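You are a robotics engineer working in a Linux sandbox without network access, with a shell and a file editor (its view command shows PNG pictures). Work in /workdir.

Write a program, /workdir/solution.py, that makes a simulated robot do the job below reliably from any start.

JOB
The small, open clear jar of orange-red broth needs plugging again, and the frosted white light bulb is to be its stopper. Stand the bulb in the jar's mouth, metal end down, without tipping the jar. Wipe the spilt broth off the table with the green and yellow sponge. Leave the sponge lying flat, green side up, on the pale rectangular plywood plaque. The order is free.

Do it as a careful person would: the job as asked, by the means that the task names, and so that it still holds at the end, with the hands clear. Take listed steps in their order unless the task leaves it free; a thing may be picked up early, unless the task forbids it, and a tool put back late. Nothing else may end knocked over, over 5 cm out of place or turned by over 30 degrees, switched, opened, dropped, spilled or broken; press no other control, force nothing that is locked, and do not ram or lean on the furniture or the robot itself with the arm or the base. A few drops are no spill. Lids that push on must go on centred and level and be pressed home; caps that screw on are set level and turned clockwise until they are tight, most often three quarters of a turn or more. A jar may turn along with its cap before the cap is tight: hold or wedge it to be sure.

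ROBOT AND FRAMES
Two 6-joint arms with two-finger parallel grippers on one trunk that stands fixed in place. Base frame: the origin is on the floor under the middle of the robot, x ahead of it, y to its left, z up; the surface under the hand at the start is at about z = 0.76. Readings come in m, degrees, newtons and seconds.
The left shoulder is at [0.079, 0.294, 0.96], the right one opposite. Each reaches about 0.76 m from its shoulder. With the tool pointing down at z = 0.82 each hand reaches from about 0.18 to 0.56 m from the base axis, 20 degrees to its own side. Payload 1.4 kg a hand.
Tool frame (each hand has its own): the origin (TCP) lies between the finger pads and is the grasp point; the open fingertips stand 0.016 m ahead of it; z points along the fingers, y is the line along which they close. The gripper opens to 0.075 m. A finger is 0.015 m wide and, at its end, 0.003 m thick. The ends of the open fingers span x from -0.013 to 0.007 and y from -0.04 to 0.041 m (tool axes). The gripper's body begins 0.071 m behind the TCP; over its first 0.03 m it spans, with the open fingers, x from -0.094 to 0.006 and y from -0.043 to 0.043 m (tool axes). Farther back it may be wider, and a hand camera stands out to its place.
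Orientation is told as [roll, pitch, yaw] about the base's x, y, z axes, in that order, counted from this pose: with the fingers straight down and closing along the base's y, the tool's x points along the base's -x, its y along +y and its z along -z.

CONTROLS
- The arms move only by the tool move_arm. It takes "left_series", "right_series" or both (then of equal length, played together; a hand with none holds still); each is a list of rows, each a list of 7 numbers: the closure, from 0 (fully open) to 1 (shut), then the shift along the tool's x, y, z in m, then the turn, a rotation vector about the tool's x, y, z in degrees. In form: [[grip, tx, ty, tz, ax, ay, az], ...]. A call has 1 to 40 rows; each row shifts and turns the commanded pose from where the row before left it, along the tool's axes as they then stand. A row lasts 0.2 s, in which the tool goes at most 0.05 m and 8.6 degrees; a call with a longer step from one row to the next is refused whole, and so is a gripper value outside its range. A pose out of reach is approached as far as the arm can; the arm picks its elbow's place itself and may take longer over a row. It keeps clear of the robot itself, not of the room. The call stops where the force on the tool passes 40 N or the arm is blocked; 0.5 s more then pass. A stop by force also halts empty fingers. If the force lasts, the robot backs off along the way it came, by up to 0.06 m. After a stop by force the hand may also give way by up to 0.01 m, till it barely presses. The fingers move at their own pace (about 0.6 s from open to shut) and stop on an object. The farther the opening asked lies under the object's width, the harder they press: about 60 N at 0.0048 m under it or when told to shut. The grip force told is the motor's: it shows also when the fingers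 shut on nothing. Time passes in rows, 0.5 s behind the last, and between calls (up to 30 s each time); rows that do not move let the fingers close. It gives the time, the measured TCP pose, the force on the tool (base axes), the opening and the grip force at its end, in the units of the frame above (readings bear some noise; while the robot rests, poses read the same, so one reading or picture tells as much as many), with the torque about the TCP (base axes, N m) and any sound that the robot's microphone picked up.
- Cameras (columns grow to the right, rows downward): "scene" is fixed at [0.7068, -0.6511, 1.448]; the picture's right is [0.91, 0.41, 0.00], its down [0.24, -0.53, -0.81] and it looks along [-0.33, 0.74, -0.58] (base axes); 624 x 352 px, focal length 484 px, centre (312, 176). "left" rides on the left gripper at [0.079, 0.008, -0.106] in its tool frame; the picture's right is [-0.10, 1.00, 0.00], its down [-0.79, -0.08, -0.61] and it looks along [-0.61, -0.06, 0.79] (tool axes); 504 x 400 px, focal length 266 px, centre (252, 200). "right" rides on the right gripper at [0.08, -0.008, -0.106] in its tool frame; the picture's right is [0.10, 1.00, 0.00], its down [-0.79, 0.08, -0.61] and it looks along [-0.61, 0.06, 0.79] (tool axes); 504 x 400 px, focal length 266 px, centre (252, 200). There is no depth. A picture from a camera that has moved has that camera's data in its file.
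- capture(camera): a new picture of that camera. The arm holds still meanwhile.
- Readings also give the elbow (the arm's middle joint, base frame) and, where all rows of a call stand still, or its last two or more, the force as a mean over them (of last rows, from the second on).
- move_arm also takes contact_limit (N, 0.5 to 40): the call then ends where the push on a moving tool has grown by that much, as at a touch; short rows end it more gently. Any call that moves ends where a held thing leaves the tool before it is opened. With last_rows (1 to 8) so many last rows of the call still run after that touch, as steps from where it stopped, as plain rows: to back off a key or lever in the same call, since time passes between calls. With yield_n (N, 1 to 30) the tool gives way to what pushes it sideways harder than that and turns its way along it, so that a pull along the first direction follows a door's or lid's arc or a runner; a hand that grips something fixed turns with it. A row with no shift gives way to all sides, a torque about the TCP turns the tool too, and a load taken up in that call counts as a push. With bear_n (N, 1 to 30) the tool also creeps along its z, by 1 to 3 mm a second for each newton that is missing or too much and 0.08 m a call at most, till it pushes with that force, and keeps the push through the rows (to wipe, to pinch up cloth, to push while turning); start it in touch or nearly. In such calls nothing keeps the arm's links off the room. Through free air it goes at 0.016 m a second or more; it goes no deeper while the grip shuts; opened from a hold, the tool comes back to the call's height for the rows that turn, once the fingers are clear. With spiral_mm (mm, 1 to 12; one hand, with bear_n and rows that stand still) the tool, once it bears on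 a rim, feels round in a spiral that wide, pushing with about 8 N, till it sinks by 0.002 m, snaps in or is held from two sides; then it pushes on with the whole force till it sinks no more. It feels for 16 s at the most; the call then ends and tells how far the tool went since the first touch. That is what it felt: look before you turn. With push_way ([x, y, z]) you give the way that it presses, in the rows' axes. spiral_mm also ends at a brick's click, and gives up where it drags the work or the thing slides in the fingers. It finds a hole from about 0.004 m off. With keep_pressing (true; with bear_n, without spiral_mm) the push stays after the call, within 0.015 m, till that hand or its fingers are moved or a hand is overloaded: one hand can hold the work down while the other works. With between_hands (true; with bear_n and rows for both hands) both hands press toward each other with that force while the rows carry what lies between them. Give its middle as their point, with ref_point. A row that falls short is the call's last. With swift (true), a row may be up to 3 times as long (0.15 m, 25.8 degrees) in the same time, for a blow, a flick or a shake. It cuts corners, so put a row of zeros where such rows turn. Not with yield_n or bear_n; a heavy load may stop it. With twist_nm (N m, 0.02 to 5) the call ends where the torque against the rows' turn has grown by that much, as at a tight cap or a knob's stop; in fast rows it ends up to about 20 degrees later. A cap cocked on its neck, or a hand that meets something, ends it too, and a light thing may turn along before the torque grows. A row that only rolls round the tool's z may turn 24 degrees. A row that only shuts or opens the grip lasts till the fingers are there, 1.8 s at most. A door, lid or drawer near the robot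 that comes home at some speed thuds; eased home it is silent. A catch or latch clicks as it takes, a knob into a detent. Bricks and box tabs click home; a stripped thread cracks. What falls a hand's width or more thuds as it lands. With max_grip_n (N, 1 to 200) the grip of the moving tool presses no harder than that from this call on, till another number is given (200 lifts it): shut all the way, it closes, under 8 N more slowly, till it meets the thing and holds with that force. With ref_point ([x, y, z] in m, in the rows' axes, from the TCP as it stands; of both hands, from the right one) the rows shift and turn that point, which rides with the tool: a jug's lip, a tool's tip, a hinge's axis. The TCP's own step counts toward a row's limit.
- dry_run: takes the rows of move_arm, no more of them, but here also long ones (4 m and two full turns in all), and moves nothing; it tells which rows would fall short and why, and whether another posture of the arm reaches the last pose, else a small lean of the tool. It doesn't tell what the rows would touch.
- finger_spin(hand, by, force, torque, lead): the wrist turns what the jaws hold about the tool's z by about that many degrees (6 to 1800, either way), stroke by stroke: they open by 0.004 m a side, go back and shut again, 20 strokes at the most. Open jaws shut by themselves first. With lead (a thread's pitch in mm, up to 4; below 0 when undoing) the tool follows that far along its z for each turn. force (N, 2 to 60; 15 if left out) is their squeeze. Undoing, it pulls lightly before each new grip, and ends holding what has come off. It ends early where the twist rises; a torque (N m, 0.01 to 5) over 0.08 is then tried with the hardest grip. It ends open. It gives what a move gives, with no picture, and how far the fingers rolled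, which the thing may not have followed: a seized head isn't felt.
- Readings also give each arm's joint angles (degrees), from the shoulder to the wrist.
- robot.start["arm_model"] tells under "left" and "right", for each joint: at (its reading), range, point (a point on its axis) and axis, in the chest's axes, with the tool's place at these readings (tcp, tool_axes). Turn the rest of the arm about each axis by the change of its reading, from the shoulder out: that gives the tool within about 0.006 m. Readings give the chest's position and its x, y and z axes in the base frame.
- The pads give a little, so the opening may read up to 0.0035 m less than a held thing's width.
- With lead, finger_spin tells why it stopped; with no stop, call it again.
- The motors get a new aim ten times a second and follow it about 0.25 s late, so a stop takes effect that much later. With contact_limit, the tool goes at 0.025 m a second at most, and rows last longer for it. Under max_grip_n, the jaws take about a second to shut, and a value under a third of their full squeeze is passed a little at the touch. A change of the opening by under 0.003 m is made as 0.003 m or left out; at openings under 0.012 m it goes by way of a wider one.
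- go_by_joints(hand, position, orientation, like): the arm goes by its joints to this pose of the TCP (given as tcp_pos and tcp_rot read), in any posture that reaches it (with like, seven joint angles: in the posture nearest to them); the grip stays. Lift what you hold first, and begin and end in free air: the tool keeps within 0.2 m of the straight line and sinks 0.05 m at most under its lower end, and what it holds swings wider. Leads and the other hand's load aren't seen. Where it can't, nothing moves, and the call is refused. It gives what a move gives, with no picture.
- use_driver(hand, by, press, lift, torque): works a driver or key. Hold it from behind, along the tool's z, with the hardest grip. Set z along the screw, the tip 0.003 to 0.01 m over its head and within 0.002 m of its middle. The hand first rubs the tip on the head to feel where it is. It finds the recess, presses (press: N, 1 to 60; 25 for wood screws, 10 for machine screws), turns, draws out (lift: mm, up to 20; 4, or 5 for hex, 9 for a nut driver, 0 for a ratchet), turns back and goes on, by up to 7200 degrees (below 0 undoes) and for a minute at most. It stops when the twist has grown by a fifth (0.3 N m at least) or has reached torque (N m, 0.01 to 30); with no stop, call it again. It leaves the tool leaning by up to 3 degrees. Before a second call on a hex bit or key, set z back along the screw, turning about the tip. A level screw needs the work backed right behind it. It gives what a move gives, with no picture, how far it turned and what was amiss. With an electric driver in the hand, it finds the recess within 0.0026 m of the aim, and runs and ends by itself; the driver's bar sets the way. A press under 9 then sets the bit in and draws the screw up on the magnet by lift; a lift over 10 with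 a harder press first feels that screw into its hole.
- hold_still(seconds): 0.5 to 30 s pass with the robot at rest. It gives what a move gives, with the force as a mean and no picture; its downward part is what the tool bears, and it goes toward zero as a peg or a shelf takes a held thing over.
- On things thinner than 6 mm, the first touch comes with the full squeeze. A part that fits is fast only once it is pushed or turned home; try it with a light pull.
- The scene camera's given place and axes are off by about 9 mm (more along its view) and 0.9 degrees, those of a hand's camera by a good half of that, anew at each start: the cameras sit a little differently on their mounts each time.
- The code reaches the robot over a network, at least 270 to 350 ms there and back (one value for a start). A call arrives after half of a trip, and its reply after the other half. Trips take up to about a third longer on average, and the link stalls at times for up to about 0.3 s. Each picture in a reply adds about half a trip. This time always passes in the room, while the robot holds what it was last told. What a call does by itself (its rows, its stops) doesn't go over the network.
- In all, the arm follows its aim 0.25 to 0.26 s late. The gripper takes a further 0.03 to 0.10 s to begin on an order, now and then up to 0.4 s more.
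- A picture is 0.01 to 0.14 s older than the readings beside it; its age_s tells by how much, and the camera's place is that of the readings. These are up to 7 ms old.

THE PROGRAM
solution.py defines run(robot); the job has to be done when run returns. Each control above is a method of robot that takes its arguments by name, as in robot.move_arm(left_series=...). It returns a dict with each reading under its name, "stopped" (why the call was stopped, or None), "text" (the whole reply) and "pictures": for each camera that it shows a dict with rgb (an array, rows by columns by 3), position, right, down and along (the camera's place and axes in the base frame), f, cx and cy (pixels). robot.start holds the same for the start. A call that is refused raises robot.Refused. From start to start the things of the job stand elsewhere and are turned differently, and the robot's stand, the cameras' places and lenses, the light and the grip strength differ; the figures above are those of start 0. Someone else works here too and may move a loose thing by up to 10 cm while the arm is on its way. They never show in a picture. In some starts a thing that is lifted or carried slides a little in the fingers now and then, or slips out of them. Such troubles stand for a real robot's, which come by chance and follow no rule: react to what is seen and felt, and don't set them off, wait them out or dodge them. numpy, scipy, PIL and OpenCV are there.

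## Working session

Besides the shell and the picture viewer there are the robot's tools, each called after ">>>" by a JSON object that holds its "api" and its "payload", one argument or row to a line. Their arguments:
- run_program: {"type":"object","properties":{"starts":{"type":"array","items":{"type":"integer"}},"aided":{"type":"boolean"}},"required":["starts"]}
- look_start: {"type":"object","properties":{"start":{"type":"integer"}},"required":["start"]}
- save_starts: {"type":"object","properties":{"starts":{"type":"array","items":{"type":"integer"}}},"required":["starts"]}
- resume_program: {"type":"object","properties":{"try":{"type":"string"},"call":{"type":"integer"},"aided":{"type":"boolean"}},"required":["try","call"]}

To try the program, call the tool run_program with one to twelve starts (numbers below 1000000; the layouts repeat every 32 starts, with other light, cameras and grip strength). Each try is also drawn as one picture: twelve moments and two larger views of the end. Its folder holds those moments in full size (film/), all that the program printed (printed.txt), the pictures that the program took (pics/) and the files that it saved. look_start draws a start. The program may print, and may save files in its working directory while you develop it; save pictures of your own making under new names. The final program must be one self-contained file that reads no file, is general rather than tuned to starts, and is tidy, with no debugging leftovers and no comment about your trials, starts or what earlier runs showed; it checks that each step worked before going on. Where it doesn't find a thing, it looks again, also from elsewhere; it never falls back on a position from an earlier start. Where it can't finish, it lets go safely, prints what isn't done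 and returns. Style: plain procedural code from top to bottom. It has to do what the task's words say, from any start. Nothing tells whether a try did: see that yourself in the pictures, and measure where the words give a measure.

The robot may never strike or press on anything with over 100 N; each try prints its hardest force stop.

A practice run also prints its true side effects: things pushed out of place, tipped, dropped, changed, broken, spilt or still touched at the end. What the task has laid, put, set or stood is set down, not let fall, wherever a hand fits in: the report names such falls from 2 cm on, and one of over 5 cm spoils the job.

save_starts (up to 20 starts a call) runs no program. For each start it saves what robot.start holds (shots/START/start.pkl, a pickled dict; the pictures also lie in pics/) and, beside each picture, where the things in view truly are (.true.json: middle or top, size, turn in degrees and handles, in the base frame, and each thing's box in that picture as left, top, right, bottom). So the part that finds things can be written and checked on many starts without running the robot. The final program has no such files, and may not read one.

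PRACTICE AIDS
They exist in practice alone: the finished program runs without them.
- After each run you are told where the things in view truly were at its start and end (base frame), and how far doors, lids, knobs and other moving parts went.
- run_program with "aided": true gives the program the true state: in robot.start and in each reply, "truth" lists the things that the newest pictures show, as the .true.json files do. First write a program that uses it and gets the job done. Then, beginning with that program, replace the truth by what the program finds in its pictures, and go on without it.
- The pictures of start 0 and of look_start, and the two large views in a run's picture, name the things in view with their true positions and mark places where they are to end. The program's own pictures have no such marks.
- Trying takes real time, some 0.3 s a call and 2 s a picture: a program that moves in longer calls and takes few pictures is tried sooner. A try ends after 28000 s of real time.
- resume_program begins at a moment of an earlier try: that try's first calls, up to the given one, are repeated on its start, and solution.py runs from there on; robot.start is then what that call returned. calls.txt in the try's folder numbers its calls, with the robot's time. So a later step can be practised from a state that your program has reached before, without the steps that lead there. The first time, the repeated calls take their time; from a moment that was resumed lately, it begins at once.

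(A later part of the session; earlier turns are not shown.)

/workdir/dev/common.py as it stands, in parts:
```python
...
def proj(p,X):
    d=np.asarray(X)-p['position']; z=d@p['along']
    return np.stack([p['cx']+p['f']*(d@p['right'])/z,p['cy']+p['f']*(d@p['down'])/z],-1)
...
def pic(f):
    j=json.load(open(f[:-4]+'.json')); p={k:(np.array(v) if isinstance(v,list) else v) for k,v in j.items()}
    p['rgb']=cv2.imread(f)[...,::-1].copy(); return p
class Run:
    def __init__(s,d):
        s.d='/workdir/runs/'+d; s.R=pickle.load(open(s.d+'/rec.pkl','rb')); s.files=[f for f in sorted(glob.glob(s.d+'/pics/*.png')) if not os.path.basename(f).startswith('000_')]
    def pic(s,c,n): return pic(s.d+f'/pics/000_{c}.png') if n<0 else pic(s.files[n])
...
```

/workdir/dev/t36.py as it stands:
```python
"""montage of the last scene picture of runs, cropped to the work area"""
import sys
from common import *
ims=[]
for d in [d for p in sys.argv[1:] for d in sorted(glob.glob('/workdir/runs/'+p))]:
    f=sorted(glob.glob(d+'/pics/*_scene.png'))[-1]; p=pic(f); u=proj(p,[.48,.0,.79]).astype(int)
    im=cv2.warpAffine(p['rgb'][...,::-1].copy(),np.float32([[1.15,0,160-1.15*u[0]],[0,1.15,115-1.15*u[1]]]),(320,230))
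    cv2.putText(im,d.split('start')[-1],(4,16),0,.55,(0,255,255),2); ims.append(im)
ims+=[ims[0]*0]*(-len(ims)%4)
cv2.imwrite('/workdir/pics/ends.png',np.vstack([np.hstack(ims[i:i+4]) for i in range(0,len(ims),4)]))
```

View /workdir/pics/ends.png

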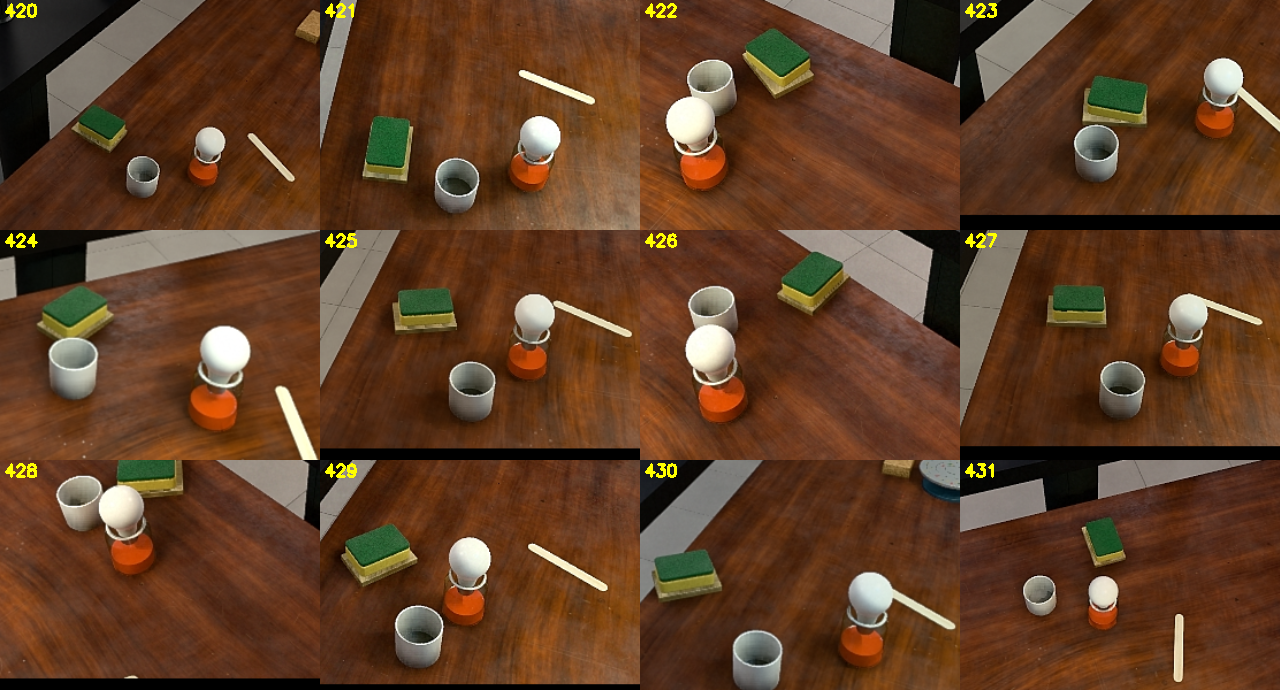

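>>> {"api": "run_program", "payload": {
  "starts": [432,433,434,435,436,437,438,439,440,441,442,443],
  "aided": false
}}

```text
start 432: the program ran to its end; ended at 215 s after 117 calls; force stops 0; side effects: none; picture: runs/032_start432/film.png
truly, at the start (base frame, m): frosted bulb middle [0.43, -0.14, 0.817], turned -90.0 degrees; bead jar top [0.42, -0.003, 0.764], turned -16.0 degrees; sponge middle [0.28, 0.228, 0.776]; plywood plaque top [0.283, -0.01, 0.772], turned -88.0 degrees; bead jar middle [0.42, -0.003, 0.809], turned -16.0 degrees; plywood plaque middle [0.283, -0.01, 0.766], turned 0.0 degrees; tweezers arm middle [0.551, -0.385, 0.764], turned to -0.0 degrees (shut 0.0, open 4.0); tweezers middle [0.561, -0.377, 0.764], turned -90.0 degrees; wide craft stick middle [0.614, 0.113, 0.761], turned -23.0 degrees; white mixing cup middle [0.43, -0.14, 0.79], turned -90.0 degrees; hard rubber glue board middle [0.59, -0.56, 0.761], turned -88.0 degrees; plastic grass tuft middle [0.676, -0.417, 0.769], turned -102.0 degrees
truly, at the end (base frame, m): frosted bulb middle [0.421, -0.003, 0.856], turned -76.0 degrees; bead jar top [0.42, -0.003, 0.764], turned -16.0 degrees; sponge middle [0.283, -0.011, 0.788]; plywood plaque top [0.283, -0.01, 0.772], turned -88.0 degrees; sanding block middle [0.505, 0.61, 0.775], turned -90.0 degrees; tweezers arm middle [0.551, -0.385, 0.764], turned to -0.0 degrees (shut 0.0, open 4.0); tweezers middle [0.561, -0.377, 0.764], turned -90.0 degrees; white mixing cup middle [0.43, -0.14, 0.79], turned -90.0 degrees; hard rubber glue board middle [0.59, -0.56, 0.761], turned -88.0 degrees; turntable plate middle [0.63, 0.55, 0.803], turned to -0.0 degrees (shut 0.0, open 360.0)
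truly, parts that move: tweezers arm turns from 0 (shut) to 4 (open) degrees: -0 at the start, -0 to -0 on the way, -0 at the end; turntable plate turns from 0 (shut) to 360 (open) degrees: -0 at the start, -0 to -0 on the way, -0 at the end; glue gun trigger turns from 0 (shut) to 20 (open) degrees: -0 at the start, -0 to -0 on the way, -0 at the end

start 433: the program ran to its end; ended at 226 s after 124 calls; force stops 0; side effects: none; picture: runs/032_start433/film.png
truly, at the start (base frame, m): frosted bulb middle [0.48, -0.14, 0.817], turned -90.0 degrees; bead jar top [0.638, -0.043, 0.764], turned -69.0 degrees; sponge middle [0.365, 0.076, 0.776]; plywood plaque top [0.305, -0.059, 0.772], turned 84.0 degrees; plywood plaque middle [0.305, -0.059, 0.766], turned 172.0 degrees; tweezers arm middle [0.601, -0.385, 0.764], turned to -0.0 degrees (shut 0.0, open 4.0); tweezers middle [0.611, -0.377, 0.764], turned -90.0 degrees; white mixing cup middle [0.48, -0.14, 0.79], turned -90.0 degrees; hard rubber glue board middle [0.64, -0.56, 0.761], turned -88.0 degrees; bead jar middle [0.638, -0.043, 0.809], turned -69.0 degrees; wide craft stick middle [0.664, 0.113, 0.761], turned -23.0 degrees
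truly, at the end (base frame, m): frosted bulb middle [0.638, -0.043, 0.856], turned -87.0 degrees; bead jar top [0.638, -0.043, 0.764], turned -69.0 degrees; sponge middle [0.307, -0.059, 0.788]; plywood plaque top [0.305, -0.059, 0.772], turned 84.0 degrees; tweezers arm middle [0.601, -0.385, 0.764], turned to -0.0 degrees (shut 0.0, open 4.0); tweezers middle [0.611, -0.377, 0.764], turned -90.0 degrees; white mixing cup middle [0.48, -0.14, 0.79], turned -90.0 degrees
truly, parts that move: tweezers arm turns from 0 (shut) to 4 (open) degrees: -0 at the start, -0 to -0 on the way, -0 at the end; turntable plate turns from 0 (shut) to 360 (open) degrees: -0 at the start, -0 to -0 on the way, -0 at the end; glue gun trigger turns from 0 (shut) to 20 (open) degrees: -0 at the start, -0 to -0 on the way, -0 at the end

start 434: the program ran to its end; ended at 217 s after 127 calls; force stops 0; side effects: none; picture: runs/032_start434/film.png
truly, at the start (base frame, m): frosted bulb middle [0.43, -0.14, 0.817], turned -90.0 degrees; bead jar top [0.579, 0.032, 0.764], turned -85.0 degrees; sponge middle [0.378, 0.279, 0.776]; plywood plaque top [0.268, -0.133, 0.772], turned 90.0 degrees; tweezers arm middle [0.551, -0.385, 0.764], turned to -0.0 degrees (shut 0.0, open 4.0); tweezers middle [0.561, -0.377, 0.764], turned -90.0 degrees; bead jar middle [0.579, 0.032, 0.809], turned -85.0 degrees; wide craft stick middle [0.614, 0.113, 0.761], turned -23.0 degrees; plywood plaque middle [0.268, -0.133, 0.766], turned 178.0 degrees; white mixing cup middle [0.43, -0.14, 0.79], turned -90.0 degrees; hard rubber glue board middle [0.59, -0.56, 0.761], turned -88.0 degrees; plastic grass tuft middle [0.676, -0.417, 0.769], turned -102.0 degrees
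truly, at the end (base frame, m): frosted bulb middle [0.579, 0.032, 0.856], turned -79.0 degrees; bead jar top [0.579, 0.032, 0.764], turned -85.0 degrees; sponge middle [0.271, -0.131, 0.788]; plywood plaque top [0.268, -0.133, 0.772], turned 90.0 degrees; tweezers arm middle [0.551, -0.385, 0.764], turned to -0.0 degrees (shut 0.0, open 4.0); tweezers middle [0.561, -0.377, 0.764], turned -90.0 degrees; plywood plaque middle [0.268, -0.133, 0.766], turned 178.0 degrees; white mixing cup middle [0.43, -0.14, 0.79], turned -90.0 degrees; hard rubber glue board middle [0.59, -0.56, 0.761], turned -88.0 degrees
truly, parts that move: tweezers arm turns from 0 (shut) to 4 (open) degrees: -0 at the start, -0 to -0 on the way, -0 at the end; turntable plate turns from 0 (shut) to 360 (open) degrees: -0 at the start, -0 to -0 on the way, -0 at the end; glue gun trigger turns from 0 (shut) to 20 (open) degrees: -0 at the start, -0 to -0 on the way, -0 at the end

start 435: the program ran to its end; ended at 249 s after 124 calls; force stops 0; side effects: none; picture: runs/032_start435/film.png
truly, at the start (base frame, m): frosted bulb middle [0.53, -0.09, 0.817], turned -90.0 degrees; bead jar top [0.612, 0.032, 0.764], turned -55.0 degrees; sponge middle [0.402, 0.308, 0.776]; plywood plaque top [0.398, -0.02, 0.772], turned -92.0 degrees; plywood plaque middle [0.398, -0.02, 0.766], turned -4.0 degrees; bead jar middle [0.612, 0.032, 0.809], turned -55.0 degrees; white mixing cup middle [0.53, -0.09, 0.79], turned -90.0 degrees; tweezers arm middle [0.651, -0.334, 0.764], turned to -0.0 degrees (shut 0.0, open 4.0); tweezers middle [0.661, -0.327, 0.764], turned -90.0 degrees; wide craft stick middle [0.713, 0.163, 0.761], turned -23.0 degrees
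truly, at the end (base frame, m): frosted bulb middle [0.612, 0.032, 0.856], turned -84.0 degrees; bead jar top [0.612, 0.032, 0.764], turned -55.0 degrees; sponge middle [0.403, -0.019, 0.788]; plywood plaque top [0.398, -0.02, 0.772], turned -92.0 degrees
truly, parts that move: tweezers arm turns from 0 (shut) to 4 (open) degrees: -0 at the start, -0 to -0 on the way, -0 at the end; turntable plate turns from 0 (shut) to 360 (open) degrees: -0 at the start, -0 to -0 on the way, -0 at the end; glue gun trigger turns from 0 (shut) to 20 (open) degrees: -0 at the start, -0 to -0 on the way, -0 at the end

start 436: the program ran to its end; ended at 226 s after 124 calls; force stops 0; side effects: none; picture: runs/032_start436/film.png
truly, at the start (base frame, m): frosted bulb middle [0.48, -0.09, 0.817], turned -90.0 degrees; bead jar top [0.604, -0.013, 0.764], turned -41.0 degrees; sponge middle [0.316, 0.146, 0.776]; plywood plaque top [0.291, -0.015, 0.772], turned 148.0 degrees; plywood plaque middle [0.291, -0.015, 0.766], turned -124.0 degrees; white mixing cup middle [0.48, -0.09, 0.79], turned -90.0 degrees; bead jar middle [0.604, -0.013, 0.809], turned -41.0 degrees; wide craft stick middle [0.663, 0.163, 0.761], turned -23.0 degrees; tweezers arm middle [0.601, -0.334, 0.764], turned to -0.0 degrees (shut 0.0, open 4.0); tweezers middle [0.611, -0.327, 0.764], turned -90.0 degrees; hard rubber glue board middle [0.64, -0.51, 0.761], turned -88.0 degrees
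truly, at the end (base frame, m): frosted bulb middle [0.604, -0.013, 0.856], turned -88.0 degrees; bead jar top [0.604, -0.013, 0.764], turned -41.0 degrees; sponge middle [0.291, -0.019, 0.788]; plywood plaque top [0.291, -0.015, 0.772], turned 148.0 degrees; tweezers arm middle [0.601, -0.334, 0.764], turned to -0.0 degrees (shut 0.0, open 4.0); tweezers middle [0.611, -0.327, 0.764], turned -90.0 degrees; sanding block middle [0.555, 0.66, 0.775], turned -90.0 degrees
truly, parts that move: tweezers arm turns from 0 (shut) to 4 (open) degrees: -0 at the start, -0 to -0 on the way, -0 at the end; turntable plate turns from 0 (shut) to 360 (open) degrees: -0 at the start, -0 to -0 on the way, -0 at the end

start 437: the program ran to its end; ended at 219 s after 123 calls; force stops 0; side effects: none; picture: runs/032_start437/film.png
truly, at the start (base frame, m): frosted bulb middle [0.43, -0.19, 0.817], turned -90.0 degrees; bead jar top [0.332, -0.049, 0.764], turned 177.0 degrees; sponge middle [0.325, 0.136, 0.776]; plywood plaque top [0.294, -0.163, 0.772], turned -59.0 degrees; white mixing cup middle [0.43, -0.19, 0.79], turned -90.0 degrees; plywood plaque middle [0.294, -0.163, 0.766], turned 29.0 degrees; bead jar middle [0.332, -0.049, 0.809], turned 177.0 degrees; wide craft stick middle [0.614, 0.063, 0.761], turned -23.0 degrees; tweezers middle [0.561, -0.427, 0.764], turned -90.0 degrees; tweezers arm middle [0.551, -0.435, 0.764], turned to -0.0 degrees (shut 0.0, open 4.0)
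truly, at the end (base frame, m): frosted bulb middle [0.332, -0.049, 0.856], turned -63.0 degrees; bead jar top [0.332, -0.049, 0.764], turned 177.0 degrees; sponge middle [0.296, -0.161, 0.788]; plywood plaque top [0.294, -0.163, 0.772], turned -59.0 degrees; plywood plaque middle [0.294, -0.163, 0.766], turned 29.0 degrees; tweezers arm middle [0.551, -0.435, 0.764], turned to -0.0 degrees (shut 0.0, open 4.0); tweezers middle [0.561, -0.427, 0.764], turned -90.0 degrees; white mixing cup middle [0.43, -0.19, 0.79], turned -90.0 degrees; hard rubber glue board middle [0.59, -0.61, 0.761], turned -88.0 degrees
truly, parts that move: tweezers arm turns from 0 (shut) to 4 (open) degrees: -0 at the start, -0 to -0 on the way, -0 at the end; turntable plate turns from 0 (shut) to 360 (open) degrees: -0 at the start, -0 to -0 on the way, -0 at the end; glue gun trigger turns from 0 (shut) to 20 (open) degrees: -0 at the start, -0 to -0 on the way, -0 at the end

start 438: the program ran to its end; ended at 212 s after 117 calls; force stops 0; side effects: none; picture: runs/032_start438/film.png
truly, at the start (base frame, m): frosted bulb middle [0.53, -0.09, 0.817], turned -90.0 degrees; bead jar top [0.432, 0.021, 0.764], turned 145.0 degrees; sponge middle [0.48, 0.171, 0.776]; plywood plaque top [0.353, 0.15, 0.772], turned 130.0 degrees; plywood plaque middle [0.353, 0.15, 0.766], turned -142.0 degrees; bead jar middle [0.432, 0.021, 0.809], turned 145.0 degrees; tweezers arm middle [0.651, -0.335, 0.764], turned to -0.0 degrees (shut 0.0, open 4.0); tweezers middle [0.661, -0.327, 0.764], turned -90.0 degrees; white mixing cup middle [0.53, -0.09, 0.79], turned -90.0 degrees; wide craft stick middle [0.714, 0.163, 0.761], turned -23.0 degrees
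truly, at the end (base frame, m): frosted bulb middle [0.432, 0.021, 0.856], turned -72.0 degrees; bead jar top [0.432, 0.021, 0.764], turned 145.0 degrees; sponge middle [0.353, 0.153, 0.788]; plywood plaque top [0.353, 0.15, 0.772], turned 130.0 degrees; plywood plaque middle [0.353, 0.15, 0.766], turned -142.0 degrees
truly, parts that move: tweezers arm turns from 0 (shut) to 4 (open) degrees: -0 at the start, -0 to -0 on the way, -0 at the end; turntable plate turns from 0 (shut) to 360 (open) degrees: -0 at the start, -0 to -0 on the way, -0 at the end; glue gun trigger turns from 0 (shut) to 20 (open) degrees: -0 at the start, -0 to -0 on the way, -0 at the end

start 439: the program ran to its end; ended at 241 s after 127 calls; force stops 0; side effects: none; picture: runs/032_start439/film.png
truly, at the start (base frame, m): frosted bulb middle [0.48, -0.14, 0.817], turned -90.0 degrees; bead jar top [0.592, -0.091, 0.764], turned 111.0 degrees; sponge middle [0.382, 0.094, 0.776]; plywood plaque top [0.348, -0.163, 0.772], turned 145.0 degrees; plywood plaque middle [0.348, -0.163, 0.766], turned -127.0 degrees; white mixing cup middle [0.48, -0.14, 0.79], turned -90.0 degrees; bead jar middle [0.592, -0.091, 0.809], turned 111.0 degrees; hard rubber glue board middle [0.64, -0.56, 0.761], turned -88.0 degrees; tweezers arm middle [0.601, -0.385, 0.764], turned to -0.0 degrees (shut 0.0, open 4.0); tweezers middle [0.611, -0.377, 0.764], turned -90.0 degrees; plywood disc middle [0.6, -0.75, 0.763], turned -50.0 degrees; wide craft stick middle [0.664, 0.113, 0.761], turned -23.0 degrees
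truly, at the end (base frame, m): frosted bulb middle [0.592, -0.091, 0.856], turned -92.0 degrees; bead jar top [0.592, -0.091, 0.764], turned 111.0 degrees; sponge middle [0.349, -0.163, 0.788]; plywood plaque top [0.348, -0.163, 0.772], turned 145.0 degrees; plywood plaque middle [0.348, -0.163, 0.766], turned -127.0 degrees; sanding block middle [0.555, 0.61, 0.775], turned -90.0 degrees; tweezers arm middle [0.601, -0.385, 0.764], turned to -0.0 degrees (shut 0.0, open 4.0); tweezers middle [0.611, -0.377, 0.764], turned -90.0 degrees; white mixing cup middle [0.48, -0.14, 0.79], turned -90.0 degrees
truly, parts that move: tweezers arm turns from 0 (shut) to 4 (open) degrees: -0 at the start, -0 to -0 on the way, -0 at the end; turntable plate turns from 0 (shut) to 360 (open) degrees: -0 at the start, -0 to -0 on the way, -0 at the end; glue gun trigger turns from 0 (shut) to 20 (open) degrees: -0 at the start, -0 to -0 on the way, -0 at the end

start 440: the program ran to its end; ended at 212 s after 116 calls; force stops 0; side effects: none; picture: runs/032_start440/film.png
truly, at the start (base frame, m): frosted bulb middle [0.43, -0.14, 0.817], turned -90.0 degrees; bead jar top [0.552, -0.01, 0.764], turned -69.0 degrees; sponge middle [0.329, 0.228, 0.776]; plywood plaque top [0.308, 0.029, 0.772], turned 123.0 degrees; plywood plaque middle [0.308, 0.029, 0.766], turned -149.0 degrees; tweezers arm middle [0.551, -0.385, 0.764], turned to -0.0 degrees (shut 0.0, open 4.0); tweezers middle [0.561, -0.377, 0.764], turned -90.0 degrees; bead jar middle [0.552, -0.01, 0.809], turned -69.0 degrees; white mixing cup middle [0.43, -0.14, 0.79], turned -90.0 degrees; hard rubber glue board middle [0.59, -0.56, 0.761], turned -88.0 degrees; wide craft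 stick middle [0.614, 0.113, 0.761], turned -23.0 degrees; plastic grass tuft middle [0.676, -0.417, 0.769], turned -102.0 degrees
truly, at the end (base frame, m): frosted bulb middle [0.552, -0.01, 0.856], turned -85.0 degrees; bead jar top [0.552, -0.01, 0.764], turned -69.0 degrees; sponge middle [0.311, 0.033, 0.788]; plywood plaque top [0.308, 0.029, 0.772], turned 123.0 degrees; tweezers arm middle [0.551, -0.385, 0.764], turned to -0.0 degrees (shut 0.0, open 4.0); tweezers middle [0.561, -0.377, 0.764], turned -90.0 degrees; white mixing cup middle [0.43, -0.14, 0.79], turned -90.0 degrees; hard rubber glue board middle [0.59, -0.56, 0.761], turned -88.0 degrees; turntable plate middle [0.63, 0.55, 0.803], turned to -0.0 degrees (shut 0.0, open 360.0)
truly, parts that move: tweezers arm turns from 0 (shut) to 4 (open) degrees: -0 at the start, -0 to -0 on the way, -0 at the end; turntable plate turns from 0 (shut) to 360 (open) degrees: -0 at the start, -0 to -0 on the way, -0 at the end; glue gun trigger turns from 0 (shut) to 20 (open) degrees: -0 at the start, -0 to -0 on the way, -0 at the end

start 441: the program ran to its end; ended at 284 s after 133 calls; force stops 0; side effects: none; picture: runs/032_start441/film.png
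truly, at the start (base frame, m): frosted bulb middle [0.48, -0.09, 0.817], turned -90.0 degrees; bead jar top [0.577, -0.023, 0.764], turned 51.0 degrees; sponge middle [0.369, 0.155, 0.776]; plywood plaque top [0.303, -0.036, 0.772], turned 55.0 degrees; plywood plaque middle [0.303, -0.036, 0.766], turned 143.0 degrees; white mixing cup middle [0.48, -0.09, 0.79], turned -90.0 degrees; bead jar middle [0.577, -0.023, 0.809], turned 51.0 degrees; tweezers middle [0.611, -0.327, 0.764], turned -90.0 degrees; wide craft stick middle [0.664, 0.163, 0.761], turned -23.0 degrees; tweezers arm middle [0.601, -0.335, 0.764], turned to -0.0 degrees (shut 0.0, open 4.0)
truly, at the end (base frame, m): frosted bulb middle [0.577, -0.023, 0.856], turned -93.0 degrees; bead jar top [0.577, -0.023, 0.764], turned 51.0 degrees; sponge middle [0.307, -0.036, 0.788]; plywood plaque top [0.303, -0.036, 0.772], turned 55.0 degrees; tweezers arm middle [0.601, -0.335, 0.764], turned to -0.0 degrees (shut 0.0, open 4.0); tweezers middle [0.611, -0.327, 0.764], turned -90.0 degrees; sanding block middle [0.555, 0.66, 0.775], turned -90.0 degrees
truly, parts that move: tweezers arm turns from 0 (shut) to 4 (open) degrees: -0 at the start, -0 to -0 on the way, -0 at the end; turntable plate turns from 0 (shut) to 360 (open) degrees: -0 at the start, -0 to -0 on the way, -0 at the end; glue gun trigger turns from 0 (shut) to 20 (open) degrees: -0 at the start, -0 to -0 on the way, -0 at the end

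start 442: the program ran to its end; ended at 225 s after 122 calls; force stops 0; side effects: none; picture: runs/032_start442/film.png
truly, at the start (base frame, m): frosted bulb middle [0.48, -0.19, 0.817], turned -90.0 degrees; bead jar top [0.481, -0.089, 0.764], turned -171.0 degrees; sponge middle [0.429, 0.038, 0.776]; plywood plaque top [0.318, -0.127, 0.772], turned -101.0 degrees; bead jar middle [0.481, -0.089, 0.809], turned -171.0 degrees; plywood plaque middle [0.318, -0.127, 0.766], turned -13.0 degrees; white mixing cup middle [0.48, -0.19, 0.79], turned -90.0 degrees; wide craft stick middle [0.664, 0.063, 0.761], turned -23.0 degrees; tweezers arm middle [0.601, -0.435, 0.764], turned to -0.0 degrees (shut 0.0, open 4.0); tweezers middle [0.611, -0.427, 0.764], turned -90.0 degrees
truly, at the end (base frame, m): frosted bulb middle [0.481, -0.089, 0.856], turned -101.0 degrees; bead jar top [0.481, -0.089, 0.764], turned -171.0 degrees; sponge middle [0.319, -0.127, 0.788]; plywood plaque top [0.318, -0.127, 0.772], turned -101.0 degrees; sanding block middle [0.555, 0.56, 0.775], turned -90.0 degrees; plywood plaque middle [0.318, -0.127, 0.766], turned -13.0 degrees; white mixing cup middle [0.48, -0.19, 0.79], turned -90.0 degrees; tweezers arm middle [0.601, -0.435, 0.764], turned to -0.0 degrees (shut 0.0, open 4.0); tweezers middle [0.611, -0.427, 0.764], turned -90.0 degrees
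truly, parts that move: tweezers arm turns from 0 (shut) to 4 (open) degrees: -0 at the start, -0 to -0 on the way, -0 at the end; turntable plate turns from 0 (shut) to 360 (open) degrees: -0 at the start, -0 to -0 on the way, -0 at the end

start 443: the program ran to its end; ended at 233 s after 127 calls; force stops 0; side effects: none; picture: runs/032_start443/film.png
truly, at the start (base frame, m): frosted bulb middle [0.43, -0.14, 0.817], turned -90.0 degrees; bead jar top [0.582, -0.008, 0.764], turned -92.0 degrees; sponge middle [0.318, 0.232, 0.776]; plywood plaque top [0.27, -0.046, 0.772], turned 168.0 degrees; tweezers arm middle [0.551, -0.385, 0.764], turned to -0.0 degrees (shut 0.0, open 4.0); tweezers middle [0.561, -0.377, 0.764], turned -90.0 degrees; hard rubber glue board middle [0.59, -0.56, 0.761], turned -88.0 degrees; plywood plaque middle [0.27, -0.046, 0.766], turned -104.0 degrees; wide craft stick middle [0.614, 0.113, 0.761], turned -23.0 degrees; plywood disc middle [0.55, -0.75, 0.763], turned -50.0 degrees; bead jar middle [0.582, -0.008, 0.809], turned -92.0 degrees; plastic grass tuft middle [0.676, -0.417, 0.769], turned -102.0 degrees; white mixing cup middle [0.43, -0.14, 0.79], turned -90.0 degrees
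truly, at the end (base frame, m): frosted bulb middle [0.582, -0.008, 0.856], turned -85.0 degrees; bead jar top [0.582, -0.008, 0.764], turned -92.0 degrees; sponge middle [0.272, -0.047, 0.788]; plywood plaque top [0.27, -0.046, 0.772], turned 168.0 degrees; sanding block middle [0.505, 0.61, 0.775], turned -90.0 degrees; tweezers arm middle [0.551, -0.385, 0.764], turned to -0.0 degrees (shut 0.0, open 4.0); tweezers middle [0.561, -0.377, 0.764], turned -90.0 degrees; white mixing cup middle [0.43, -0.14, 0.79], turned -90.0 degrees; hard rubber glue board middle [0.59, -0.56, 0.761], turned -88.0 degrees; turntable plate middle [0.63, 0.55, 0.803], turned to -0.0 degrees (shut 0.0, open 360.0)
truly, parts that move: tweezers arm turns from 0 (shut) to 4 (open) degrees: -0 at the start, -0 to -0 on the way, -0 at the end; turntable plate turns from 0 (shut) to 360 (open) degrees: -0 at the start, -0 to -0 on the way, -0 at the end; glue gun trigger turns from 0 (shut) to 20 (open) degrees: -0 at the start, -0 to -0 on the way, -0 at the end
```

```bash
cd /workdir/dev && python t36.py '032_*'; for d in ../runs/032_*; do echo "$d: $(wc -c < $d/printed.txt)"; cat $d/printed.txt; done
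```

```text
../runs/032_start432: 0
../runs/032_start433: 0
../runs/032_start434: 0
../runs/032_start435: 0
../runs/032_start436: 0
../runs/032_start437: 0
../runs/032_start438: 0
../runs/032_start439: 0
../runs/032_start440: 0
../runs/032_start441: 0
../runs/032_start442: 0
../runs/032_start443: 0
```

View /workdir/pics/ends.png

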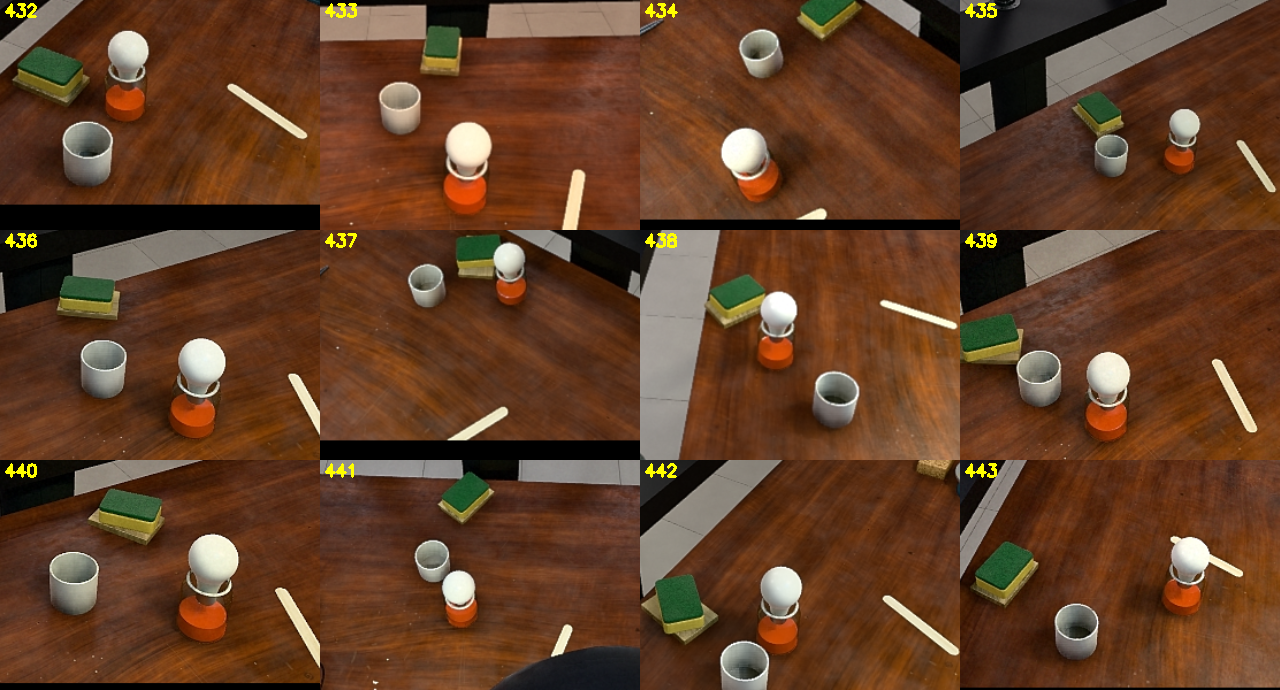

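>>> {"api": "run_program", "payload": {
  "starts": [444,445,446,447,448,449,450,451],
  "aided": false
}}

```text
start 444: the program ran to its end; ended at 214 s after 116 calls; force stops 0; side effects: none; picture: runs/033_start444/film.png
truly, at the start (base frame, m): frosted bulb middle [0.48, -0.19, 0.817], turned -90.0 degrees; bead jar top [0.537, -0.099, 0.764], turned -112.0 degrees; sponge middle [0.316, 0.1, 0.776]; plywood plaque top [0.38, -0.043, 0.772], turned -98.0 degrees; plywood plaque middle [0.38, -0.043, 0.766], turned -10.0 degrees; tweezers arm middle [0.601, -0.435, 0.764], turned to -0.0 degrees (shut 0.0, open 4.0); tweezers middle [0.611, -0.427, 0.764], turned -90.0 degrees; bead jar middle [0.537, -0.099, 0.809], turned -112.0 degrees; hard rubber glue board middle [0.64, -0.61, 0.761], turned -88.0 degrees; white mixing cup middle [0.48, -0.19, 0.79], turned -90.0 degrees; plywood disc middle [0.6, -0.8, 0.763], turned -50.0 degrees
truly, at the end (base frame, m): frosted bulb middle [0.537, -0.099, 0.856], turned -81.0 degrees; bead jar top [0.537, -0.099, 0.764], turned -112.0 degrees; sponge middle [0.382, -0.042, 0.788]; plywood plaque top [0.38, -0.043, 0.772], turned -98.0 degrees; white mixing cup middle [0.48, -0.19, 0.79], turned -90.0 degrees; tweezers arm middle [0.601, -0.435, 0.764], turned to -0.0 degrees (shut 0.0, open 4.0); tweezers middle [0.611, -0.427, 0.764], turned -90.0 degrees
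truly, parts that move: tweezers arm turns from 0 (shut) to 4 (open) degrees: -0 at the start, -0 to -0 on the way, -0 at the end; turntable plate turns from 0 (shut) to 360 (open) degrees: -0 at the start, -0 to -0 on the way, -0 at the end; glue gun trigger turns from 0 (shut) to 20 (open) degrees: -0 at the start, -0 to -0 on the way, -0 at the end

start 445: the program ran to its end; ended at 224 s after 120 calls; force stops 0; side effects: none; picture: runs/033_start445/film.png
truly, at the start (base frame, m): frosted bulb middle [0.48, -0.09, 0.817], turned -90.0 degrees; bead jar top [0.565, -0.016, 0.764], turned 82.0 degrees; sponge middle [0.398, 0.269, 0.776]; plywood plaque top [0.337, 0.072, 0.772], turned -108.0 degrees; plywood plaque middle [0.337, 0.072, 0.766], turned -20.0 degrees; bead jar middle [0.565, -0.016, 0.809], turned 82.0 degrees; white mixing cup middle [0.48, -0.09, 0.79], turned -90.0 degrees; tweezers arm middle [0.601, -0.334, 0.764], turned to -0.0 degrees (shut 0.0, open 4.0); wide craft stick middle [0.663, 0.163, 0.761], turned -23.0 degrees; tweezers middle [0.611, -0.327, 0.764], turned -90.0 degrees; hard rubber glue board middle [0.64, -0.51, 0.761], turned -88.0 degrees
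truly, at the end (base frame, m): frosted bulb middle [0.565, -0.016, 0.856], turned -90.0 degrees; bead jar top [0.565, -0.016, 0.764], turned 83.0 degrees; sponge middle [0.339, 0.072, 0.788]; plywood plaque top [0.337, 0.072, 0.772], turned -108.0 degrees; plywood plaque middle [0.337, 0.072, 0.766], turned -20.0 degrees; tweezers arm middle [0.601, -0.334, 0.764], turned to -0.0 degrees (shut 0.0, open 4.0); tweezers middle [0.611, -0.327, 0.764], turned -90.0 degrees; sanding block middle [0.555, 0.66, 0.775], turned -90.0 degrees
truly, parts that move: tweezers arm turns from 0 (shut) to 4 (open) degrees: -0 at the start, -0 to -0 on the way, -0 at the end; turntable plate turns from 0 (shut) to 360 (open) degrees: -0 at the start, -0 to -0 on the way, -0 at the end; glue gun trigger turns from 0 (shut) to 20 (open) degrees: -0 at the start, -0 to -0 on the way, -0 at the end

start 446: the program ran to its end; ended at 230 s after 123 calls; force stops 0; side effects: none; picture: runs/033_start446/film.png
truly, at the start (base frame, m): frosted bulb middle [0.48, -0.14, 0.817], turned -90.0 degrees; bead jar top [0.566, -0.062, 0.764], turned 168.0 degrees; sponge middle [0.42, 0.262, 0.776]; plywood plaque top [0.365, -0.146, 0.772], turned 123.0 degrees; plywood plaque middle [0.365, -0.146, 0.766], turned -149.0 degrees; white mixing cup middle [0.48, -0.14, 0.79], turned -90.0 degrees; bead jar middle [0.566, -0.062, 0.809], turned 168.0 degrees; tweezers middle [0.611, -0.377, 0.764], turned -90.0 degrees; tweezers arm middle [0.601, -0.384, 0.764], turned to -0.0 degrees (shut 0.0, open 4.0); wide craft stick middle [0.663, 0.113, 0.761], turned -23.0 degrees
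truly, at the end (base frame, m): frosted bulb middle [0.566, -0.062, 0.856], turned -86.0 degrees; bead jar top [0.566, -0.062, 0.764], turned 168.0 degrees; sponge middle [0.368, -0.145, 0.788]; plywood plaque top [0.365, -0.146, 0.772], turned 123.0 degrees; plywood plaque middle [0.365, -0.146, 0.766], turned -149.0 degrees; tweezers arm middle [0.601, -0.384, 0.764], turned to -0.0 degrees (shut 0.0, open 4.0); tweezers middle [0.611, -0.377, 0.764], turned -90.0 degrees; white mixing cup middle [0.48, -0.14, 0.79], turned -90.0 degrees
truly, parts that move: tweezers arm turns from 0 (shut) to 4 (open) degrees: -0 at the start, -0 to -0 on the way, -0 at the end; turntable plate turns from 0 (shut) to 360 (open) degrees: -0 at the start, -0 to -0 on the way, -0 at the end; glue gun trigger turns from 0 (shut) to 20 (open) degrees: -0 at the start, -0 to -0 on the way, -0 at the end

start 447: the program ran to its end; ended at 247 s after 129 calls; force stops 0; side effects: none; picture: runs/033_start447/film.png
truly, at the start (base frame, m): frosted bulb middle [0.53, -0.19, 0.817], turned -90.0 degrees; bead jar top [0.67, -0.124, 0.764], turned 96.0 degrees; sponge middle [0.449, 0.132, 0.776]; plywood plaque top [0.423, -0.197, 0.772], turned -84.0 degrees; plywood plaque middle [0.423, -0.197, 0.766], turned 4.0 degrees; white mixing cup middle [0.53, -0.19, 0.79], turned -90.0 degrees; wide craft stick middle [0.714, 0.063, 0.761], turned -23.0 degrees; bead jar middle [0.67, -0.124, 0.809], turned 96.0 degrees
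truly, at the end (base frame, m): frosted bulb middle [0.67, -0.124, 0.856], turned -98.0 degrees; bead jar top [0.67, -0.124, 0.764], turned 96.0 degrees; sponge middle [0.425, -0.197, 0.788]; plywood plaque top [0.423, -0.197, 0.772], turned -84.0 degrees; plywood plaque middle [0.423, -0.197, 0.766], turned 4.0 degrees; white mixing cup middle [0.53, -0.19, 0.79], turned -90.0 degrees
truly, parts that move: turntable plate turns from 0 (shut) to 360 (open) degrees: -0 at the start, -0 to -0 on the way, -0 at the end; tweezers arm turns from 0 (shut) to 4 (open) degrees: -0 at the start, -0 to -0 on the way, -0 at the end; glue gun trigger turns from 0 (shut) to 20 (open) degrees: -0 at the start, -0 to -0 on the way, -0 at the end

start 448: the program ran to its end; ended at 241 s after 130 calls; force stops 0; side effects: none; picture: runs/033_start448/film.png
truly, at the start (base frame, m): frosted bulb middle [0.53, -0.14, 0.817], turned -90.0 degrees; bead jar top [0.673, 0.026, 0.764], turned 81.0 degrees; sponge middle [0.488, 0.24, 0.776]; plywood plaque top [0.369, -0.055, 0.772], turned 50.0 degrees; plywood plaque middle [0.369, -0.055, 0.766], turned 138.0 degrees; white mixing cup middle [0.53, -0.14, 0.79], turned -90.0 degrees; bead jar middle [0.673, 0.026, 0.809], turned 81.0 degrees; tweezers arm middle [0.651, -0.384, 0.764], turned to -0.0 degrees (shut 0.0, open 4.0); tweezers middle [0.661, -0.377, 0.764], turned -90.0 degrees; wide craft stick middle [0.713, 0.113, 0.761], turned -23.0 degrees
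truly, at the end (base frame, m): frosted bulb middle [0.673, 0.026, 0.856], turned -79.0 degrees; bead jar top [0.673, 0.026, 0.764], turned 81.0 degrees; sponge middle [0.371, -0.056, 0.788]; plywood plaque top [0.369, -0.055, 0.772], turned 50.0 degrees
truly, parts that move: tweezers arm turns from 0 (shut) to 4 (open) degrees: -0 at the start, -0 to -0 on the way, -0 at the end; turntable plate turns from 0 (shut) to 360 (open) degrees: -0 at the start, -0 to -0 on the way, -0 at the end; glue gun trigger turns from 0 (shut) to 20 (open) degrees: -0 at the start, -0 to -0 on the way, -0 at the end

start 449: the program ran to its end; ended at 230 s after 115 calls; force stops 0; side effects: none; picture: runs/033_start449/film.png
truly, at the start (base frame, m): frosted bulb middle [0.53, -0.14, 0.817], turned -90.0 degrees; bead jar top [0.508, 0.045, 0.764], turned 108.0 degrees; sponge middle [0.425, 0.16, 0.776]; plywood plaque top [0.378, -0.059, 0.772], turned -9.0 degrees; bead jar middle [0.508, 0.045, 0.809], turned 108.0 degrees; plywood plaque middle [0.378, -0.059, 0.766], turned 79.0 degrees; white mixing cup middle [0.53, -0.14, 0.79], turned -90.0 degrees; tweezers arm middle [0.651, -0.384, 0.764], turned to -0.0 degrees (shut 0.0, open 4.0); tweezers middle [0.661, -0.377, 0.764], turned -90.0 degrees; wide craft stick middle [0.713, 0.113, 0.761], turned -23.0 degrees
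truly, at the end (base frame, m): frosted bulb middle [0.508, 0.045, 0.856], turned -68.0 degrees; bead jar top [0.508, 0.045, 0.764], turned 108.0 degrees; sponge middle [0.376, -0.06, 0.788]; plywood plaque top [0.378, -0.059, 0.772], turned -9.0 degrees
truly, parts that move: tweezers arm turns from 0 (shut) to 4 (open) degrees: -0 at the start, -0 to -0 on the way, -0 at the end; turntable plate turns from 0 (shut) to 360 (open) degrees: -0 at the start, -0 to -0 on the way, -0 at the end

start 450: the program ran to its end; ended at 235 s after 125 calls; force stops 0; side effects: none; picture: runs/033_start450/film.png
truly, at the start (base frame, m): frosted bulb middle [0.48, -0.19, 0.817], turned -90.0 degrees; bead jar top [0.633, -0.023, 0.764], turned 176.0 degrees; sponge middle [0.354, 0.171, 0.776]; plywood plaque top [0.412, 0.027, 0.772], turned -128.0 degrees; plywood plaque middle [0.412, 0.027, 0.766], turned -40.0 degrees; white mixing cup middle [0.48, -0.19, 0.79], turned -90.0 degrees; tweezers arm middle [0.601, -0.435, 0.764], turned to -0.0 degrees (shut 0.0, open 4.0); tweezers middle [0.611, -0.427, 0.764], turned -90.0 degrees; bead jar middle [0.633, -0.023, 0.809], turned 176.0 degrees; wide craft stick middle [0.664, 0.063, 0.761], turned -23.0 degrees; hard rubber glue board middle [0.64, -0.61, 0.761], turned -88.0 degrees
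truly, at the end (base frame, m): frosted bulb middle [0.633, -0.023, 0.856], turned -81.0 degrees; bead jar top [0.633, -0.023, 0.764], turned 177.0 degrees; sponge middle [0.414, 0.026, 0.788]; plywood plaque top [0.412, 0.027, 0.772], turned -128.0 degrees; white mixing cup middle [0.48, -0.19, 0.79], turned -90.0 degrees; tweezers arm middle [0.601, -0.435, 0.764], turned to -0.0 degrees (shut 0.0, open 4.0); tweezers middle [0.611, -0.427, 0.764], turned -90.0 degrees
truly, parts that move: tweezers arm turns from 0 (shut) to 4 (open) degrees: -0 at the start, -0 to -0 on the way, -0 at the end; turntable plate turns from 0 (shut) to 360 (open) degrees: -0 at the start, -0 to -0 on the way, -0 at the end; glue gun trigger turns from 0 (shut) to 20 (open) degrees: -0 at the start, -0 to -0 on the way, -0 at the end

start 451: the program ran to its end; ended at 218 s after 119 calls; force stops 0; side effects: none; picture: runs/033_start451/film.png
truly, at the start (base frame, m): frosted bulb middle [0.48, -0.09, 0.817], turned -90.0 degrees; bead jar top [0.474, 0.007, 0.764], turned 82.0 degrees; sponge middle [0.374, 0.167, 0.776]; plywood plaque top [0.322, -0.029, 0.772], turned -6.0 degrees; bead jar middle [0.474, 0.007, 0.809], turned 82.0 degrees; plywood plaque middle [0.322, -0.029, 0.766], turned 82.0 degrees; white mixing cup middle [0.48, -0.09, 0.79], turned -90.0 degrees; wide craft stick middle [0.664, 0.163, 0.761], turned -23.0 degrees; tweezers arm middle [0.601, -0.335, 0.764], turned to -0.0 degrees (shut 0.0, open 4.0); tweezers middle [0.611, -0.327, 0.764], turned -90.0 degrees; hard rubber glue board middle [0.64, -0.51, 0.761], turned -88.0 degrees
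truly, at the end (base frame, m): frosted bulb middle [0.474, 0.007, 0.856], turned -93.0 degrees; bead jar top [0.474, 0.007, 0.764], turned 82.0 degrees; sponge middle [0.321, -0.028, 0.788]; plywood plaque top [0.322, -0.029, 0.772], turned -6.0 degrees; tweezers arm middle [0.601, -0.335, 0.764], turned to -0.0 degrees (shut 0.0, open 4.0); tweezers middle [0.611, -0.327, 0.764], turned -90.0 degrees
truly, parts that move: tweezers arm turns from 0 (shut) to 4 (open) degrees: -0 at the start, -0 to -0 on the way, -0 at the end; turntable plate turns from 0 (shut) to 360 (open) degrees: -0 at the start, -0 to -0 on the way, -0 at the end
```

```bash
cd /workdir/dev && for d in ../runs/033_*; do echo "$d: $(wc -c < $d/printed.txt)"; cat $d/printed.txt; done
cat > t37.py <<'EOF'
"""before / after pairs of the scene picture, rectified onto the table"""
import sys
from common import *
def top(f):
    p=pic(f); s=500
    xs,ys=np.meshgrid(np.arange(0,int(.62*s)),np.arange(0,int(.5*s)))
    Y=.40-xs/s; X=.72-ys/s
    P=np.stack([X,Y,np.full_like(X,.76)],-1).reshape(-1,3)
    d=P-np.asarray(p['position']); z=d@np.asarray(p['along'])
    u=(p['cx']+p['f']*(d@np.asarray(p['right']))/z).reshape(X.shape).astype('f4')
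    v=(p['cy']+p['f']*(d@np.asarray(p['down']))/z).reshape(X.shape).astype('f4')
    return cv2.remap(p['rgb'][...,::-1].copy(),u,v,cv2.INTER_LINEAR)
ims=[]
for d in [d for p in sys.argv[2:] for d in sorted(glob.glob('/workdir/runs/'+p))]:
    fs=sorted(glob.glob(d+'/pics/*_scene.png'))
    a,b=top(fs[0]),top(fs[-1])
    cv2.putText(a,d.split('start')[-1]+' before',(4,16),0,.55,(0,255,255),2)
    cv2.putText(b,'after',(4,16),0,.55,(0,255,255),2)
    ims.append(np.hstack([a,b]))
ims+=[ims[0]*0]*(-len(ims)%2)
cv2.imwrite('/workdir/pics/'+sys.argv[1],np.vstack([np.hstack(ims[i:i+2]) for i in range(0,len(ims),2)]))
EOF
python t37.py pairs_a.png '033_*'; python t37.py pairs_b.png '032_*'; python t37.py pairs_c.png '031_*'
```

```text
../runs/033_start444: 0
../runs/033_start445: 0
../runs/033_start446: 0
../runs/033_start447: 0
../runs/033_start448: 0
../runs/033_start449: 0
../runs/033_start450: 0
../runs/033_start451: 0
```

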